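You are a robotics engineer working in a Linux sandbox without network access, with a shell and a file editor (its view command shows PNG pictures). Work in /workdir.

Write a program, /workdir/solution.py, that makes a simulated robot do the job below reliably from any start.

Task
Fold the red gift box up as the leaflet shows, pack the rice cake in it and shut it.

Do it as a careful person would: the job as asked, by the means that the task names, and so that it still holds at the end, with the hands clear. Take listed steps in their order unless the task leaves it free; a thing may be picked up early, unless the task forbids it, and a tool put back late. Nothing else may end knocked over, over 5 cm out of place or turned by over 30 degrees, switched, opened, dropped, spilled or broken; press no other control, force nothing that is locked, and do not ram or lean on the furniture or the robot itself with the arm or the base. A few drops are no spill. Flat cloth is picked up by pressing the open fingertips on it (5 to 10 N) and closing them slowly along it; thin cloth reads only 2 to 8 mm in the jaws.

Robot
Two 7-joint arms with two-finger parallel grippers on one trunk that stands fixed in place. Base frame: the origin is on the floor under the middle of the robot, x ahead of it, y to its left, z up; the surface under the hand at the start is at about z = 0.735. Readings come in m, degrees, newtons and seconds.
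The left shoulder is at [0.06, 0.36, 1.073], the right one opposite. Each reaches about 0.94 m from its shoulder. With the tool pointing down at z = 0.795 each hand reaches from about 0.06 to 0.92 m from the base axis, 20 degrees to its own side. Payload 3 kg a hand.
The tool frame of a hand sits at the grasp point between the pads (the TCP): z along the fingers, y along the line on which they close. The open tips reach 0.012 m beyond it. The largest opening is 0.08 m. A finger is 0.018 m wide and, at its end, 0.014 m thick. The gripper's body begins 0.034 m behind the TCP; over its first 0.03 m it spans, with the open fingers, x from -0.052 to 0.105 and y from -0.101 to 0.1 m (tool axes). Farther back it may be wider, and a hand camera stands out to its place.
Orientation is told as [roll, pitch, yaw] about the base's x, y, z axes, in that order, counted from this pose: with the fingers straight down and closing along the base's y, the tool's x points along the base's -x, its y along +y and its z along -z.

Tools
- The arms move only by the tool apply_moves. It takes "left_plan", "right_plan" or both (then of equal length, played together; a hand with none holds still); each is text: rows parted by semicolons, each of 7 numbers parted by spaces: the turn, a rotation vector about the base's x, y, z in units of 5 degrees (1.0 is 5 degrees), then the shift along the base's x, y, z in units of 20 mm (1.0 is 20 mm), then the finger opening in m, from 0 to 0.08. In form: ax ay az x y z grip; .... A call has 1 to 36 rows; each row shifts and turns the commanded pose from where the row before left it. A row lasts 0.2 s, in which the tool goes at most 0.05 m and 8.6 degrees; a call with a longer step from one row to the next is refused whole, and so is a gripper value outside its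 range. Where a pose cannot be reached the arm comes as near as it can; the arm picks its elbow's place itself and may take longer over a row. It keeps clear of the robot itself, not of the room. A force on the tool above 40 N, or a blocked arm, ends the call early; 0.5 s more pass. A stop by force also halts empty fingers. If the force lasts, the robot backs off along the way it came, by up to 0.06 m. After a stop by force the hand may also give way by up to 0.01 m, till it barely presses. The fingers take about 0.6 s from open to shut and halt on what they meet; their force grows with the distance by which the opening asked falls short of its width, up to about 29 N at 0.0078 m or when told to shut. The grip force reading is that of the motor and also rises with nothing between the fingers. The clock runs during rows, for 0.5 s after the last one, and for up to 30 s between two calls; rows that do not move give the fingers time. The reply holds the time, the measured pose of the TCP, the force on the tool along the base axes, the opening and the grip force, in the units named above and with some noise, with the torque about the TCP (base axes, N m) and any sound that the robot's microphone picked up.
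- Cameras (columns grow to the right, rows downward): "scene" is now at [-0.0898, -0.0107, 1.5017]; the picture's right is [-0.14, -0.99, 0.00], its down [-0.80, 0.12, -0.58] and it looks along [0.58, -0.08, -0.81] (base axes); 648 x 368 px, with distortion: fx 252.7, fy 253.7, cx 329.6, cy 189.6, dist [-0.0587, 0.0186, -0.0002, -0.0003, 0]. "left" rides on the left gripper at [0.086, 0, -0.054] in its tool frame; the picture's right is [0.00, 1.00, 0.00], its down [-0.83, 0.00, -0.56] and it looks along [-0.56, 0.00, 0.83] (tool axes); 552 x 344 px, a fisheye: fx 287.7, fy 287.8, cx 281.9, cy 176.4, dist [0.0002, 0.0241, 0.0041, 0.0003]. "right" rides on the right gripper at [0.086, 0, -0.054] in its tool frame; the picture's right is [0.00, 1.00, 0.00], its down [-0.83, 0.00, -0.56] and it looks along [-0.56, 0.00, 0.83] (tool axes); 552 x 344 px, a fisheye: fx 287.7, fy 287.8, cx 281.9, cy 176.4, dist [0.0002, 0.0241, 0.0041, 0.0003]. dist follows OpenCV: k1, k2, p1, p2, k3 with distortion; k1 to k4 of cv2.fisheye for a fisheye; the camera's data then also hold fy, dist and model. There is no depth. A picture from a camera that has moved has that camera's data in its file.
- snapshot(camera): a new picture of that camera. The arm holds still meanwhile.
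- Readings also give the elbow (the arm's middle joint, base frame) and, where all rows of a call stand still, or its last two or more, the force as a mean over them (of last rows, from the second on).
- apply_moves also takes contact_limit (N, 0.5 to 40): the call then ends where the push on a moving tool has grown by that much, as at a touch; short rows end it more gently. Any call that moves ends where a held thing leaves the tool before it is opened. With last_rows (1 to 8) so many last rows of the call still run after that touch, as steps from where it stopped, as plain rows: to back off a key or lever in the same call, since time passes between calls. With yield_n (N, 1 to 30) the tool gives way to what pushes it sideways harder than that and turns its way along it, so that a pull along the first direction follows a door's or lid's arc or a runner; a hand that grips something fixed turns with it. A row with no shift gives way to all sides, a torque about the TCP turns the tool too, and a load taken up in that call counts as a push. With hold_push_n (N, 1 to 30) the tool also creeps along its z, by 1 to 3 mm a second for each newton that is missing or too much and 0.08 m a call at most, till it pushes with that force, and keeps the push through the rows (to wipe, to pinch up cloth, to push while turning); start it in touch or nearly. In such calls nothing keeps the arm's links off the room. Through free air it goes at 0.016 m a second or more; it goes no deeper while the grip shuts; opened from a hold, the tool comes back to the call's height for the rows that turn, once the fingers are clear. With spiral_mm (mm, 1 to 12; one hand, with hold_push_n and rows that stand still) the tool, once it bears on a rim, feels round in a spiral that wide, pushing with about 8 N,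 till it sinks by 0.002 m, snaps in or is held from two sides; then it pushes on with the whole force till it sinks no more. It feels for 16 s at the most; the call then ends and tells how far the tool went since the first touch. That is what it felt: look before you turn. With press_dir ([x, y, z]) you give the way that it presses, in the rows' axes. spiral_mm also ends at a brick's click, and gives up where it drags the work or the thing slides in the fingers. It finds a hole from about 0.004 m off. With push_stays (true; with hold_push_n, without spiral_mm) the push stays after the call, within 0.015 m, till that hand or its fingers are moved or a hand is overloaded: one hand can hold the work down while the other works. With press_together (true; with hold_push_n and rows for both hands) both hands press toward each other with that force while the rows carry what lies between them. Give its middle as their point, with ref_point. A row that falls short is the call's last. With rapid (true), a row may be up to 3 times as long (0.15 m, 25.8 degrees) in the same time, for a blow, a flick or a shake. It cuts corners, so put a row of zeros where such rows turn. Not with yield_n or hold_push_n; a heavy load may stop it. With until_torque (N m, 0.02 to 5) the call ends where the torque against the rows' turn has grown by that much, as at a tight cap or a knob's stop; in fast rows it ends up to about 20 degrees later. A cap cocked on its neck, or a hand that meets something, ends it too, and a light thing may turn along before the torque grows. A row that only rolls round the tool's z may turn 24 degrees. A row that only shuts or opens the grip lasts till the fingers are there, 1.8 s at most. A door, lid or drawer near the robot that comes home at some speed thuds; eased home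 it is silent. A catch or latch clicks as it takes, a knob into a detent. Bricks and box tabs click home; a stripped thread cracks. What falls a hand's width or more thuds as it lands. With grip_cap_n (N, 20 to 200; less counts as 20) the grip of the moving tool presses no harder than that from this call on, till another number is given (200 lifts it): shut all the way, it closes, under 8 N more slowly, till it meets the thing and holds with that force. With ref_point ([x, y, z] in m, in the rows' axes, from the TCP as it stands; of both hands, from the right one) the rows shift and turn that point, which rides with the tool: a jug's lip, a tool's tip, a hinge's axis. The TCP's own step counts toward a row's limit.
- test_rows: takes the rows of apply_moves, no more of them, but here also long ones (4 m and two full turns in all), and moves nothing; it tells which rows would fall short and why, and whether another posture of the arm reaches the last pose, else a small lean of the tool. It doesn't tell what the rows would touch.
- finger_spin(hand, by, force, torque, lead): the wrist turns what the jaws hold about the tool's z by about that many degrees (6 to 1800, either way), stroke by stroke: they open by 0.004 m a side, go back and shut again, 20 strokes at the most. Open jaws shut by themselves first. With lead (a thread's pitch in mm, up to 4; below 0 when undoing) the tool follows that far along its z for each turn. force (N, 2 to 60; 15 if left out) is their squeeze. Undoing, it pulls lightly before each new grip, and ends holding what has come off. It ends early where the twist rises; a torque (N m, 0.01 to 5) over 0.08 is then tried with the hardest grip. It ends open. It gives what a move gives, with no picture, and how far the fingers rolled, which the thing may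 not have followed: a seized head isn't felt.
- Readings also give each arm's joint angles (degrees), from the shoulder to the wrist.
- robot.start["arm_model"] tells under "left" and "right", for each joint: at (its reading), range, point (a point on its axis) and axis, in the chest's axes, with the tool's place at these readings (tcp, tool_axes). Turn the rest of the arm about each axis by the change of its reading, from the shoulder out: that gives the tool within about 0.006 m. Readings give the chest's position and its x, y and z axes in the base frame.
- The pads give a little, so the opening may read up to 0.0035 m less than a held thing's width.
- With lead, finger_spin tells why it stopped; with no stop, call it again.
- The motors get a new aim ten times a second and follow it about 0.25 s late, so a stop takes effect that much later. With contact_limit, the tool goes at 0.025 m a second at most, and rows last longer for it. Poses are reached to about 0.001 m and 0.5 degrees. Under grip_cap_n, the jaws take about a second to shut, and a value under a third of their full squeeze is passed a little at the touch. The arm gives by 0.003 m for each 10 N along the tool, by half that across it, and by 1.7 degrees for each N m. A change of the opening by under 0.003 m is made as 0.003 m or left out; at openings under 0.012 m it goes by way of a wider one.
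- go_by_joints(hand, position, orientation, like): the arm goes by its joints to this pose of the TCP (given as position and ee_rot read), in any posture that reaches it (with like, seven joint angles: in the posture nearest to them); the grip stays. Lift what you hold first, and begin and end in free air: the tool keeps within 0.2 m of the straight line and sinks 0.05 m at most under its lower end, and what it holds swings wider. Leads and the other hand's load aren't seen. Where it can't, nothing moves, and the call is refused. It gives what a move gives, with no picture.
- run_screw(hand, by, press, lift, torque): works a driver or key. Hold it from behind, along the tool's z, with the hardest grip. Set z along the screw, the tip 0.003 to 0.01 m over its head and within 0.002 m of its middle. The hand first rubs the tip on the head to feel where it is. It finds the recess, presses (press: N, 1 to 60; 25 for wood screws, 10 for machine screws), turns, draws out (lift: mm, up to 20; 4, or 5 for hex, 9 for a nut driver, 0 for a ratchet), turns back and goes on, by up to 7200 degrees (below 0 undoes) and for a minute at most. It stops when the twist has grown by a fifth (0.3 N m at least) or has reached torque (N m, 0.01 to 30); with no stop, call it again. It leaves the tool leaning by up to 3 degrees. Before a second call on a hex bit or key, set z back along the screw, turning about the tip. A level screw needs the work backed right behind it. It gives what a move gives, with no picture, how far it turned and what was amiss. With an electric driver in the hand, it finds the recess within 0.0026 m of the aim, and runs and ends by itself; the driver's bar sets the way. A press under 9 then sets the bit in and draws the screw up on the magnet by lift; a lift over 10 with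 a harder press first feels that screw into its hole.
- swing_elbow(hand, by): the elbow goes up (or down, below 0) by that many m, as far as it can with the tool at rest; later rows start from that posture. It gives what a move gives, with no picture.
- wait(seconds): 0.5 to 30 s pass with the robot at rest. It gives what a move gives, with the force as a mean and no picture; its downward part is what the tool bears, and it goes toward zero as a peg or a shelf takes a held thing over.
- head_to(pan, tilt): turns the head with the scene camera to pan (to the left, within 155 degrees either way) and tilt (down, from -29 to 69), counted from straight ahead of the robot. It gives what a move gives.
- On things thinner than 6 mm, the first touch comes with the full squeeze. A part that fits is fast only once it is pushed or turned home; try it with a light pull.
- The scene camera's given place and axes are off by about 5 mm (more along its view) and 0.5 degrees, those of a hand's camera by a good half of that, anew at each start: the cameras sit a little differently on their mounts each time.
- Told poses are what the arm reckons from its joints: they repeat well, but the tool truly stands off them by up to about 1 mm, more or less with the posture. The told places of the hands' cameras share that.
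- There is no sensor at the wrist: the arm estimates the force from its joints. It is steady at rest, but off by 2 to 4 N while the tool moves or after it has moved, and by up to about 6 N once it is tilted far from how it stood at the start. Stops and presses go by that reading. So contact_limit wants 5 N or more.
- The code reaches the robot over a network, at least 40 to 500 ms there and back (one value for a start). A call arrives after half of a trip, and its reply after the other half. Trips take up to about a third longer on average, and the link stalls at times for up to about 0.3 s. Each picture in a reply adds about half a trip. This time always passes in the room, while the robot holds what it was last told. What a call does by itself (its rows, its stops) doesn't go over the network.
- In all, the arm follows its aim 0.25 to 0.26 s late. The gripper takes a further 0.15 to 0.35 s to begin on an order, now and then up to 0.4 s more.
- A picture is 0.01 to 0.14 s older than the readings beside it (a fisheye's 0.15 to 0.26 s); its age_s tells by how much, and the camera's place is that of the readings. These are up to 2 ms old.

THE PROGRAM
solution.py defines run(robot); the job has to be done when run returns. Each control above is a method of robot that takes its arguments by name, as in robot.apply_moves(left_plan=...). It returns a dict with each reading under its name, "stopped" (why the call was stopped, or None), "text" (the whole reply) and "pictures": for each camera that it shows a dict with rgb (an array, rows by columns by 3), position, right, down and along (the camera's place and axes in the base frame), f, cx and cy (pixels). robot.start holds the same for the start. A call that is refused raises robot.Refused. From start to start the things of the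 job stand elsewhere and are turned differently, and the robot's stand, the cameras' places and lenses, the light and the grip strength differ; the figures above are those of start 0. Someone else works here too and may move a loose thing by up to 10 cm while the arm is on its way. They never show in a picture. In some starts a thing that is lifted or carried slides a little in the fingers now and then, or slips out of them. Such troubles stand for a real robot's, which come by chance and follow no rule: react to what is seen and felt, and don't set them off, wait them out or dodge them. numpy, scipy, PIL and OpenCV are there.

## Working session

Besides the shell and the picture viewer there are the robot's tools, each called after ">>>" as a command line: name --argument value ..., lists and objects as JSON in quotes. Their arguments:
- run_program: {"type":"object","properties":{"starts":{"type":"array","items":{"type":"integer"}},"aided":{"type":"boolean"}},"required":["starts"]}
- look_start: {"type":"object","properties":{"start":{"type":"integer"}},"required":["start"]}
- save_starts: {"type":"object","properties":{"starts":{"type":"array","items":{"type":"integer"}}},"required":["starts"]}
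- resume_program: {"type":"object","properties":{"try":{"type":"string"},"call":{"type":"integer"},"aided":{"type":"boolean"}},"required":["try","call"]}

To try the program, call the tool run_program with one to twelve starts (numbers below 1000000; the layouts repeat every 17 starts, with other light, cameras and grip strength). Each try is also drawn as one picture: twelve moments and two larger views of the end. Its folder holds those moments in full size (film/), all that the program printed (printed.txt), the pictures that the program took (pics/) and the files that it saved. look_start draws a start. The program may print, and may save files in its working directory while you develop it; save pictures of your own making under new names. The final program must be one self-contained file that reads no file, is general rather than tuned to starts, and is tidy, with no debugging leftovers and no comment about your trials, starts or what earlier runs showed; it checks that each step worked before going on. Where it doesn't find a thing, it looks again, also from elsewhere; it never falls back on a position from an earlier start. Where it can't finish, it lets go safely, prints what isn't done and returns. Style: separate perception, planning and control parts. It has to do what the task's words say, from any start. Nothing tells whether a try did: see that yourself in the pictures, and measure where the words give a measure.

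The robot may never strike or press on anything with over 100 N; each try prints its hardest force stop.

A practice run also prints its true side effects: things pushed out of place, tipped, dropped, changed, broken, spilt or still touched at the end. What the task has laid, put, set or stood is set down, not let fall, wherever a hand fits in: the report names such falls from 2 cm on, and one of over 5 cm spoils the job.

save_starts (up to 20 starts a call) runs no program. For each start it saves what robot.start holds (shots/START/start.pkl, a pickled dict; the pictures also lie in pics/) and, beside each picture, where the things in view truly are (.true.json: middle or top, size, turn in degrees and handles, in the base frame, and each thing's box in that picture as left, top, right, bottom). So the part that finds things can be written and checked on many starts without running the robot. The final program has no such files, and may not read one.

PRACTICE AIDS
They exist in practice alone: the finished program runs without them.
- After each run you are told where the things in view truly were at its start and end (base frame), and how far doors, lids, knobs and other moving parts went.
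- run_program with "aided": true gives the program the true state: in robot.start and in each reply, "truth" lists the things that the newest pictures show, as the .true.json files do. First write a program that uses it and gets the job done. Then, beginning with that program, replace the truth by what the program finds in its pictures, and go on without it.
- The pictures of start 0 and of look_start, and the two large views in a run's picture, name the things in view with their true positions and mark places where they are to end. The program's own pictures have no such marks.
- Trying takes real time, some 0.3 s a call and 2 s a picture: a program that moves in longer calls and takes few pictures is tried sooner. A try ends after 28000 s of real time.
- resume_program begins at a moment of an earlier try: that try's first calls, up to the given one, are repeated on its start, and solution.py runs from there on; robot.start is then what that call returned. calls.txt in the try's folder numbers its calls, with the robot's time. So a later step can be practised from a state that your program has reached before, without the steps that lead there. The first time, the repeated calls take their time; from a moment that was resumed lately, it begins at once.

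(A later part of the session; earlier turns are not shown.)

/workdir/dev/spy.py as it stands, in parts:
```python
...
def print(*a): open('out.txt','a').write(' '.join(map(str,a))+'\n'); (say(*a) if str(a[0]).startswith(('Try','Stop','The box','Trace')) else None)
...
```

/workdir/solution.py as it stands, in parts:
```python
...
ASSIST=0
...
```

```bash
cd /workdir
grep -n -A22 -m1 "push_lid_back" runs/046_start107/out.txt | cut -c1-210 | tail -19; echo; sed -n '/push_lid_back/,/take_lid/p' runs/046_start116/out.txt | cut -c1-230 | tail -n +5 | head -70
```

```text
79-142 over_cake t=280 d[-1.  1.] y0 t0 |  | l[ 1. -4.  1.] g71.9/0 r[ 2. -0.  4.] g40.3/0 
80-    cake 145 [605. 141. 765.] t0 err [-2. -1. -2.  1.] 
81-146 over_cake t=282 d[-1.  1.] y0 t0 |  | l[ 2. -2. -0.] g71.9/0 r[2. 0. 4.] g40.3/0 
82-    follow 149 [605. 141. 765.] t0 err [-1. -1. -2.  2.] 
83-150 over_cake t=283 d[-1.  1.] y0 t0 |  | l[-2. -2. -1.] g71.9/0 r[2. 0. 4.] g40.3/0 
84-151 astride_cake t=286 d[-1.  1.] y0 t0 |  | l[-0. -2.  0.] g71.9/0 r[2. 0. 4.] g40.3/0 
85-    cake 154 [605. 141. 765.] t0 err None 
86-    follow 154 [605. 141. 765.] t0 err None 
87-Trying to pick the rice cake up: the rice cake is out of sight.
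88-155 draw_back t=288 d[-1.  1.] y0 t0 |  | l[ 2. -2.  1.] g71.9/0 r[2. 0. 4.] g40.3/0 
89-    look 158 0.9s guess[ 1. -1. -0.] got[ 1. -1. -0.]  
90-159 over_cake t=290 d[-1.  1.] y0 t0 |  | l[-1. -3. -3.] g71.9/0 r[ 2. -1.  4.] g40.3/0 
91-    cake 162 [605. 141. 765.] t0 err [-1. -1. -2.  1.] 
92-163 over_cake t=293 d[-1.  1.] y0 t0 |  | l[ 1. -3. -2.] g71.9/0 r[ 2. -2.  3.] g40.3/0 
93-    follow 166 [605. 141. 765.] t0 err [-1. -1. -2.  1.] 
94-167 over_cake t=294 d[-1.  1.] y0 t0 |  | l[-1. -2.  0.] g71.9/0 r[ 2. -2.  3.] g40.3/0 
95-168 astride_cake t=296 d[-1.  1.] y0 t0 |  | l[-0. -1. -1.] g71.9/0 r[ 2. -2.  3.] g40.3/0 
96-    cake 171 [605. 141. 765.] t0 err None 
97-    follow 171 [605. 141. 765.] t0 err None 

137 over_cake t=317 d[1. 1.] y0 t0 |  | l[0. 0. 0.] g72.0/0 r[-1.  1. -1.] g40.6/0 
    cake 140 [549. 181. 765.] t0 err [-1. -2. -0. -0.] 
141 over_cake t=320 d[1. 1.] y0 t0 |  | l[-0.  0.  0.] g72.0/0 r[-1. -0.  0.] g40.6/0 
    follow 144 [549. 181. 765.] t0 err [-1. -2. -0. -0.] 
145 over_cake t=324 d[1. 1.] y0 t0 |  | l[-1. -1. -0.] g72.0/0 r[-0. -1.  0.] g40.6/0 
146 astride_cake t=326 d[1. 1.] y0 t0 |  | l[-0.  0.  0.] g72.0/0 r[-1.  0. -1.] g40.6/0 
    follow 149 [549. 181. 765.] t0 err [-2. -1. -0.  3.] 
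151 lift_cake t=333 d[1. 1.] y0 t0 |  | l[-0.  1.  1.] g33.2/1 r[-1.  0. -1.] g40.6/0 STOP stopped in row 4 (left hand): the held thing left the tool; the commanded pose is now the measured one
152 set_cake_down t=337 d[1. 1.] y0 t0 |  | l[ 0.  1. -0.] g59.8/0 r[-0. -0. -1.] g40.6/0 
Trying to pick the rice cake up: it has not worked yet.
153 over_cake t=339 d[1. 1.] y0 t0 |  | l[-1. -0.  1.] g71.8/0 r[-1.  1. -1.] g40.6/0 
    cake 156 [550. 181. 765.] t0 err [-1. -1. -2. -0.] 
157 over_cake t=342 d[1. 1.] y0 t0 |  | l[-0.  0.  0.] g71.8/0 r[-1.  0. -2.] g40.6/0 
    follow 160 [550. 181. 765.] t0 err [-2.  0. -2.  1.] 
161 over_cake t=346 d[1. 1.] y0 t0 |  | l[1. 1. 1.] g71.8/0 r[-0.  0. -1.] g40.6/0 
162 astride_cake t=348 d[1. 1.] y0 t0 |  | l[0. 1. 2.] g71.8/0 r[ 0.  0. -1.] g40.6/0 
    follow 165 [550. 181. 765.] t0 err [-1. -1. -2.  1.] 
166 lift_cake t=353 d[1. 1.] y0 t0 |  | l[ 0. -0. -2.] g34.6/2 r[ 0.  0. -1.] g40.6/0 
168 set_cake_down t=359 d[1. 1.] y0 t0 |  | l[0. 0. 0.] g59.8/0 r[-1.  0. -1.] g40.6/0 STOP stopped in row 7 (left hand): the held thing left the tool; the commanded pose is now the measured one
Trying to pick the rice cake up: it has not worked yet.
169 over_cake t=361 d[1. 1.] y0 t0 |  | l[ 0. -0.  1.] g71.8/0 r[-1. -1. -1.] g40.6/0 
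    cake 172 [571. 189. 765.] t0 err [-2. -1. -2.  1.] 
173 over_cake t=365 d[1. 1.] y0 t0 |  | l[0. 1. 1.] g71.8/0 r[-1. -0. -1.] g40.6/0 
    follow 176 [571. 189. 765.] t0 err [-5. -1. -2.  2.] 
177 over_cake t=368 d[1. 1.] y0 t0 |  | l[0. 1. 0.] g71.8/0 r[-1. -0. -0.] g40.6/0 
178 astride_cake t=371 d[1. 1.] y0 t0 |  | l[ 0. -0.  0.] g71.8/0 r[-1.  0. -1.] g40.6/0 
    follow 181 [571. 189. 765.] t0 err [-3. -1. -2.  3.] 
183 lift_cake t=376 d[1. 1.] y0 t0 |  | l[ 1.  0. -2.] g34.1/3 r[-0.  0. -0.] g40.6/0 STOP stopped in row 3 (left hand): the held thing left the tool; the commanded pose is now the measured one
184 bring_cake+lay_cake t=382 d[1. 1.] y0 t0 |  | l[-1.  0.  2.] g33.4/0 r[-0.  1. -0.] g40.6/0 
    look 187 0.5s guess[-1. -1. -0.] got[-1. -1. -0.]  
    inside False [110. 349.  21.] 
Trying to pack the rice cake: it has not worked yet.
191 over_cake t=390 d[1. 1.] y0 t0 |  | l[ 0.  0. -1.] g72.4/0 r[ 0.  1. -1.] g40.6/0 
    cake 194 [583. 190. 765.] t0 err [-2. -2. -0.  1.] 
195 over_cake t=394 d[1. 1.] y0 t0 |  | l[-0.  1.  1.] g72.4/0 r[-1. -0. -1.] g40.6/0 
    follow 198 [583. 190. 765.] t0 err [-2. -2. -0.  1.] 
199 over_cake t=398 d[1. 1.] y0 t0 |  | l[-0. -0. -1.] g72.4/0 r[-1. -1. -0.] g40.6/0 
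200 astride_cake t=400 d[1. 1.] y0 t0 |  | l[0. 0. 0.] g72.4/0 r[-1. -1. -1.] g40.6/0 
    follow 203 [583. 190. 765.] t0 err [-3. -1. -2.  2.] 
205 lift_cake t=406 d[1. 1.] y0 t0 |  | l[ 1.  1. -3.] g32.8/4 r[-1. -0. -1.] g40.6/0 STOP stopped in row 2 (left hand): the held thing left the tool; the commanded pose is now the measured one
206 bring_cake+lay_cake t=412 d[1. 1.] y0 t0 |  | l[ 2.  0. -1.] g32.9/4 r[-1.  0. -1.] g40.6/0 
    held 209 [ 434. -143.  867.] t14 err [-1. -3. -0. -1.] 
210 lay_cake t=418 d[0. 1.] y0 t0 |  | l[ 1. -0.  0.] g47.9/0 r[-1. -0. -1.] g40.6/0 
    look 213 0.5s guess[-0. -1. -0.] got[-1. -1.  0.] Lid+5 
    inside True [13.  3. 23.] 
217 park~ t=425 d[1. 1.] y-0 t0 |  | l[ 1. -1. -0.] g39.8/0 r[-0. -0. -1.] g40.6/0 
218 take_lid~ t=433 d[1. 1.] y-0 t0 | Lid=-45 | l[ 1. -0. -0.] g39.8/0 r[ 2. -3. -3.] g2.8/29 
```

```bash
cd /workdir; python3 - <<'E'
import json,glob
for d in sorted(glob.glob('runs/046*')):
    R=[json.loads(l) for l in open(d+'/log.jsonl')]; o=[]
    for i,r in enumerate(R):
        p=r['args'].get('left_plan','')
        if p.endswith('0.03420') and not R[i-1]['args'].get('left_plan','').endswith('0.03420') and R[i-1]['call']=='snapshot' and p.startswith(('0.0','-0.0')) and len(p.split(';'))<9:
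            c=[t for t in R[i-2].get('truth',[])+R[i-1].get('truth',[]) if t['name']=='rice cake']
            o.append('%d g%.1f/%.1f %s yaw%.0f'%(r['n'],r['left_finger_gap']*1000,r['left_grip_force'],'STOP' if r['stopped'] else '',r['left_ee_rot'][2]))
    print(d[-3:],c and c[0]['size'],max(r.get('left_grip_force',0) for r in R),o)
E
```

```text
102 [0.142, 0.046, 0.041] 44.7 ['32 g35.6/7.9  yaw-4', '183 g35.6/8.1  yaw1']
103 [0.142, 0.046, 0.041] 42.7 ['147 g36.1/7.8  yaw-130']
105 [0.142, 0.046, 0.041] 40.7 ['155 g35.8/8.0  yaw-35', '177 g35.8/7.8  yaw-35']
106 [0.142, 0.046, 0.041] 21.4 ['153 g36.2/7.9  yaw-11']
107 [0.142, 0.046, 0.041] 34.8 []
109 [0.142, 0.046, 0.041] 29.4 ['28 g35.8/8.5  yaw-130', '172 g35.8/7.5  yaw-133']
110 [0.142, 0.046, 0.041] 26.4 ['150 g36.7/8.7  yaw-163']
112 [0.142, 0.046, 0.041] 22.5 ['28 g36.0/7.2  yaw-164', '170 g36.2/6.5  yaw2']
114 [0.142, 0.046, 0.041] 26.5 ['150 g35.8/7.6  yaw-2']
116 [0.142, 0.046, 0.041] 30.5 ['150 g29.8/15.5 STOP yaw-161', '166 g34.6/2.0  yaw-156', '182 g29.3/13.8 STOP yaw-155', '204 g32.9/4.0 STOP yaw-147']
117 [0.142, 0.046, 0.041] 27.5 ['154 g36.3/9.4  yaw-50']
118 [0.142, 0.046, 0.041] 35.2 ['148 g35.9/6.9  yaw-33']
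```

```bash
cd /workdir; for d in runs/03[789]* runs/04[0-5]*; do echo "== $d"; head -c 900 $d/printed.txt | head -14 | cut -c1-170; done | head -150
```

```text
== runs/037_start0
== runs/037_start14
== runs/037_start4
== runs/038_start14
X (72, 34.2, 200) 33.6/9.8! 33.6/9.9 33.6/10.2 | 28.9/16.9! 34.2/2.2 34.2/2.0 | 33.4/2.1! 33.6/2.0 33.6/1.9 | 34.4/0.0! 34.8/1.6 34.8/0.5 | 33.1/2.7! 33.1/2.3 33.1/2.4 | 
== runs/039_start14
X 31.4/33.2 32.3/9.8 32.1/1.5 (72, 32, 200)| 31.2/2.9! 31.2/3.1 31.2/3.1 (72, 32, 200)| 26.8/18.0! 32.3/2.7 32.3/2.2 (72, 32, 200)| 32.5/2.2! 32.5/1.4 32.5/1.8 (72, 33, 2
== runs/040_start14
X 34.8/9.8 35.0/2.4 34.8/1.9 (60, 34.5, 20)| 28.7/15.0! 33.8/0.9 34.4/1.2 (60, 34.5, 20)|
== runs/041_start10
X 39.4/2.6[-3,5,t0] 39.4/3.1[-4,10,t16] 39.3/2.5[-3,12,t14] | 38.1/1.9![-2,5,t0] 38.1/1.6[-3,11,t15] 37.1/0.6[-2,25,t0] | 35.6/4.4[-3,5,t0] 35.6/4.1[-3,6,t0] |
== runs/041_start14
X 38.8/3.0[-3,5,t0] 39.0/3.2[-4,9,t15] 38.8/3.2[-3,11,t14] | 35.9/7.9![-3,5,t1] 35.9/8.0[-4,5,t1] 35.9/7.8[-4,5,t1] | 34.4/2.0![-2,5,t1] 34.4/2.2[-2,13,t12] |
== runs/041_start31
X 39.1/5.1[-4,5,t0] 39.1/4.2[-4,8,t16] 38.0/0.1![-11,29,t0] | 38.3/5.0[-3,1,t1] 38.3/5.2[-3,3,t10] 38.3/4.9[-3,3,t10] | 36.5/9.0[-3,5,t1] 36.5/9.1[-4,5,t1] |
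== runs/041_start4
X 38.9/3.7[-3,5,t0] 38.9/3.3[-3,11,t16] 38.1/0.0![83,35,t0] | 38.1/4.3[-3,5,t0] 38.1/4.1[-3,7,t9] 38.1/4.0[-3,7,t9] | 35.9/7.9[-3,5,t0] 35.9/8.0[-3,5,t0] |
== runs/041_start48
X 38.9/3.5[-3,4,t0] 38.9/3.3[-3,9,t16] 38.9/4.1[-4,9,t16] | 38.1/4.4[-3,5,t0] 38.1/4.7[-3,9,t14] 38.1/3.7[-3,10,t16] | 36.1/7.8[-4,5,t0] 36.1/8.2[-3,6,t0] |
== runs/042_start14
X 30.6/14.4! 36.9/2.1 36.9/1.4 (72, 36.7, 200)| 35.7/2.1! 35.7/2.2 35.7/2.2 (72, 36.7, 200)| 35.2/2.6! 35.0/3.0 35.0/2.2 (66, 36.7, 200)| 35.3/2.7! 35.3/2.4 35.3/2.5 (60,
== runs/043_start14
X 35.9/7.9 35.3/8.7 35.3/9.1 | 33.8/9.9! 33.8/9.3 33.8/9.7 | 35.3/5.5 35.2/6.0 35.2/5.4 |
== runs/044_start14
X 80.0/0.1@16.8 34.4/8.3!@18.9 34.4/8.1@20.2 | 80.0/0.1@23.2 35.0/6.0@24.9 35.0/6.6@26.2 | 79.6/0.0@29.3 35.2/2.1!@31.6 35.3/11.4@32.9 | 80.0/0.1@36.1 33.4/3.2@37.6 33.3/
== runs/045_start14
X 45.2/0.0@21.5 z0.7718 yaw-131 ['fingers rolled: -30.0', 'strokes: 1'] 45.2/0.1@22.8 z0.7718 yaw-131 45.2/0.2@24.9 z0.7718 yaw-131 | 39.0/0.0@36.1 z0.7734 yaw-31 ['finge
```

```bash
cd /workdir; python3 - <<'E'
import json,glob
for d in sorted(glob.glob('runs/046*')+glob.glob('runs/036*')):
    R=[json.loads(l) for l in open(d+'/log.jsonl')]; o=[]
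    lat=[b['time_s']-a['time_s'] for a,b in zip(R,R[1:]) if a['call']==b['call']=='snapshot' and 'time_s' in a and 'time_s' in b]
    for i,r in enumerate(R):
        p=r['args'].get('left_plan','')
        if p.endswith('0.03420') and R[i-1]['call']=='snapshot' and len(p.split(';'))<9 and float(p.split(';')[0].split()[5])==0:
            j=max(k for k in range(i) if 'time_s' in R[k])
            o.append('g%.1f/%.1f %s dt%.1f tq%s'%(r['left_finger_gap']*1000,r['left_grip_force'],(r['stopped'] or '')[11:16],r['time_s']-R[j]['time_s'],[round(v,1) for v in r['left_force']]))
    if o: print(d[5:],'snap %.2f'%(sorted(lat)[len(lat)//2] if lat else -1),o)
r=[json.loads(l) for l in open('runs/046_start116/log.jsonl')][149]; print(r['text'][:900]); print(r['args'])
E
```

```text
036_start0 snap -1.00 ['g36.4/7.1  dt3.8 tq[-0.1, 0.1, -2.9]']
036_start10 snap -1.00 ['g36.1/7.3  dt4.2 tq[-0.4, -0.7, -1.8]', 'g36.4/6.4  dt4.5 tq[1.0, -1.5, -3.9]']
036_start11 snap -1.00 ['g36.6/8.9  dt4.3 tq[0.8, -1.9, -3.3]']
036_start12 snap -1.00 ['g35.7/7.3  dt3.1 tq[1.5, -2.1, 0.4]']
036_start13 snap -1.00 ['g36.2/7.8  dt3.0 tq[-1.2, -0.1, -3.2]']
036_start14 snap -1.00 ['g28.9/16.9 row 3 dt2.7 tq[-2.2, 1.7, 0.1]', 'g28.3/15.1 row 2 dt2.5 tq[0.6, 0.7, 0.9]', 'g33.8/1.6 row 3 dt2.6 tq[-0.6, 0.8, 0.3]']
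036_start2 snap -1.00 ['g35.6/9.2  dt4.2 tq[1.5, -0.5, -2.5]']
036_start4 snap -1.00 ['g35.9/8.2  dt3.9 tq[2.3, 1.3, -2.3]']
036_start6 snap -1.00 ['g36.1/6.6  dt2.8 tq[0.2, -0.4, -3.3]']
036_start7 snap -1.00 ['g36.1/9.4  dt2.6 tq[0.2, -0.2, -4.4]']
036_start9 snap -1.00 ['g35.5/7.8  dt4.1 tq[-0.9, 1.0, -4.8]']
046_start102 snap -1.00 ['g35.6/7.9  dt3.9 tq[-2.2, -0.2, -4.0]', 'g35.6/8.1  dt3.8 tq[-1.1, 2.4, -4.2]']
046_start103 snap -1.00 ['g36.1/7.8  dt2.8 tq[0.9, 1.4, -3.0]']
046_start105 snap -1.00 ['g35.8/8.0  dt4.6 tq[2.6, -0.4, -3.6]', 'g35.8/7.8  dt4.6 tq[-0.7, 0.6, -3.9]']
046_start106 snap -1.00 ['g36.2/7.9  dt2.7 tq[-1.3, 0.1, -2.6]']
046_start109 snap -1.00 ['g35.8/8.5  dt3.1 tq[0.4, -1.5, -2.2]', 'g35.8/7.5  dt3.0 tq[1.0, -1.7, -1.6]']
046_start110 snap -1.00 ['g36.7/8.7  dt4.5 tq[-0.3, -2.0, -0.3]']
046_start112 snap -1.00 ['g36.0/7.2  dt3.1 tq[-0.4, -0.8, -4.9]', 'g36.2/6.5  dt3.2 tq[-0.4, 0.3, -4.7]']
046_start114 snap -1.00 ['g35.8/7.6  dt3.2 tq[-1.2, 0.0, -4.4]']
046_start116 snap -1.00 ['g29.8/15.5 row 4 dt4.1 tq[-0.3, 0.3, 0.8]', 'g34.6/2.0  dt4.9 tq[0.3, -0.2, -2.3]', 'g29.3/13.8 row 3 dt3.7 tq[0.1, -0.1, 0.6]', 'g32.9/4.0 row 2 dt3.7 tq[-0.4, 0.7, -0.3]']
046_start117 snap -1.00 ['g36.3/9.4  dt4.0 tq[-0.5, 0.7, -2.4]']
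046_start118 snap -1.00 ['g35.9/6.9  dt3.5 tq[0.8, -0.8, -2.9]']
time_s: 330.3
left_position: [0.5479, 0.1797, 0.7701]
left_ee_rot: [-0.1, 0.1, -161.3]
left_force: [-0.3, 0.3, 0.8]
left_ft_torque: [0.1, -0.08, 0.11]
left_finger_gap: 0.0298
left_grip_force: 15.5
left_joint angles: [-49.1, 66.3, 66.5, 124.5, -81.7, 58.2, -93.2]
left_elbow: [0.3149, 0.5391, 1.17]
right_position: [0.4118, -0.389, 0.9317]
right_ee_rot: [8.8, -23.4, 62.3]
right_force: [-1.1, 0.4, -1.4]
right_ft_torque: [0.31, -0.17, -0.12]
right_finger_gap: 0.0406
right_grip_force: 0.1
right_joint angles: [-123.2, 70.3, 96.0, 158.0, -54.9, 59.1, -39.0]
right_elbow: [-0.0329, -0.6508, 1.1879]
left joints allow a turn about the tool's z of: [110.0, -300.0]
chest position: [-0.0001, 0.0001, 1.0729]
chest axes: [[1.0, 0.0, 0.0], [0.0, 1.0, 0.0], [0.0, 0.0, 1.0]]
head pan, tilt: [-5.0, 54.4]
stopped in row 4 (left hand): the held thing left the tool; the commanded pose is now the measured one
{'left_plan': '0.00000 0.00000 0.00000 0.00000 0.00000 0.00000 0.03420;0.00000 0.00000 0.00000 0.00000 0.00000 0.00000 0.03420;0.00000 0.00000 0.00000 0.00000 0.00000 0.00000 0.03420;0.00000 0.00000 0.00000 0.00000 0.00000 0.00000 0.03420;0.00000 0.00000 0.00000 0.00000 0.00000 0.50000 0.03420;0.00000 0.00000 0.00000 0.00000 0.00000 0.50000 0.03420'}
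```

```bash
cd /workdir
for r in 043 044; do echo == $r; cut -c1-250 runs/${r}_start14/calls.txt | sed -n '5,16p' | sed 's/0\.00000/0/g'; done; cat runs/044_start14/printed.txt | cut -c1-600; for s in runs/036_start14 runs/036_start10; do python3 -c "
import json,sys
R=[json.loads(l) for l in open('$s/log.jsonl')]; print([sorted(r.get(h+'_grip_force',0) for r in R)[-4] for h in('left','right')])"; done; ls dev/*.py | tr '\n' ' '
```

```text
== 043
5 14.8 s apply_moves
6 16.1 s apply_moves
7 17.4 s apply_moves
8 18.5 s wait
9 20.1 s wait
10 21.6 s apply_moves
11 22.9 s apply_moves
12 24.4 s apply_moves
13 25.6 s wait
14 27.1 s wait
15 28.4 s apply_moves
16 29.7 s apply_moves
== 044
5 15.2 s apply_moves
6 16.8 s apply_moves
7 18.9 s apply_moves
8 20.2 s wait
9 21.7 s apply_moves
10 23.2 s apply_moves
11 24.9 s apply_moves
12 26.2 s wait
13 27.7 s apply_moves
14 29.3 s apply_moves
15 31.6 s apply_moves
16 32.9 s wait
X 80.0/0.1@16.8 34.4/8.3!@18.9 34.4/8.1@20.2 | 80.0/0.1@23.2 35.0/6.0@24.9 35.0/6.6@26.2 | 79.6/0.0@29.3 35.2/2.1!@31.6 35.3/11.4@32.9 | 80.0/0.1@36.1 33.4/3.2@37.6 33.3/2.9@38.9 | 80.0/0.1@41.9 34.0/3.6!@43.5 33.8/2.2@44.9 | 80.0/0.1@48.1 33.4/2.9!@49.6 33.3/2.2@50.9 | 80.0/0.1@53.9 34.6/2.2!@56.2 34.6/1.6@57.5 |
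[38.2, 38.3]
[20.3, 20.3]
dev/a_control_old2.py dev/a_control_old3.py dev/a_control_old4.py dev/build.py dev/c_plan_old.py dev/c_plan_old2.py dev/c_plan_old3.py dev/c_plan_old4.py dev/c_plan_old5.py dev/data.py dev/e10.py dev/e11.py dev/e12.py dev/e13.py dev/e14.py dev/e15.py dev/e2.py dev/e3.py dev/e4.py dev/e5.py dev/e6.py dev/e7.py dev/e8.py dev/e9.py dev/ed.py dev/go.py dev/job.py dev/k1.py dev/k2.py dev/kin.py dev/kin2.py dev/kinrobot.py dev/l7.py dev/lg.py dev/lg2.py dev/lg3.py dev/lib.py dev/lt.py dev/model.py dev/mont.py dev/o1.py dev/o2.py dev/off.py dev/p1.py dev/p2.py dev/pic.py dev/r1.py dev/r10.py dev/r11.py dev/r12.py dev/r13.py dev/r2.py dev/r3.py dev/r4.py dev/r5.py dev/r6.py dev/r7.py dev/r8.py dev/r9.py dev/reach.py dev/real.py dev/rect.py dev/replay.py dev/s1.py dev/spy.py dev/st.py dev/sw1.py dev/sync.py dev/t1.py dev/t2.py dev/t3.py dev/t4.py dev/v1.py dev/v2.py dev/v3.py dev/v4.py dev/v5.py dev/v6.py dev/v7.py dev/v8.py dev/v9.py dev/w1.py dev/w2.py dev/w3.py dev/w4.py dev/w5.py dev/w6.py dev/x.py dev/x1.py dev/x2.py dev/x3.py dev/x4.py dev/y.py dev/zone.py 
```

```bash
cd /workdir; ls; ls runs | tail -30; wc -l src/*.py
```

```text
dev
pics
runs
shots
solution.py
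src
start0
036_start6
036_start7
036_start9
037_start0
037_start14
037_start4
038_start14
039_start14
040_start14
041_start10
041_start14
041_start31
041_start4
041_start48
042_start14
043_start14
044_start14
045_start14
046_start102
046_start103
046_start105
046_start106
046_start107
046_start109
046_start110
046_start112
046_start114
046_start116
046_start117
046_start118
  356 src/a_control.py
  462 src/b_perception.py
  520 src/c_plan.py
  488 src/d_job.py
 1826 total
```

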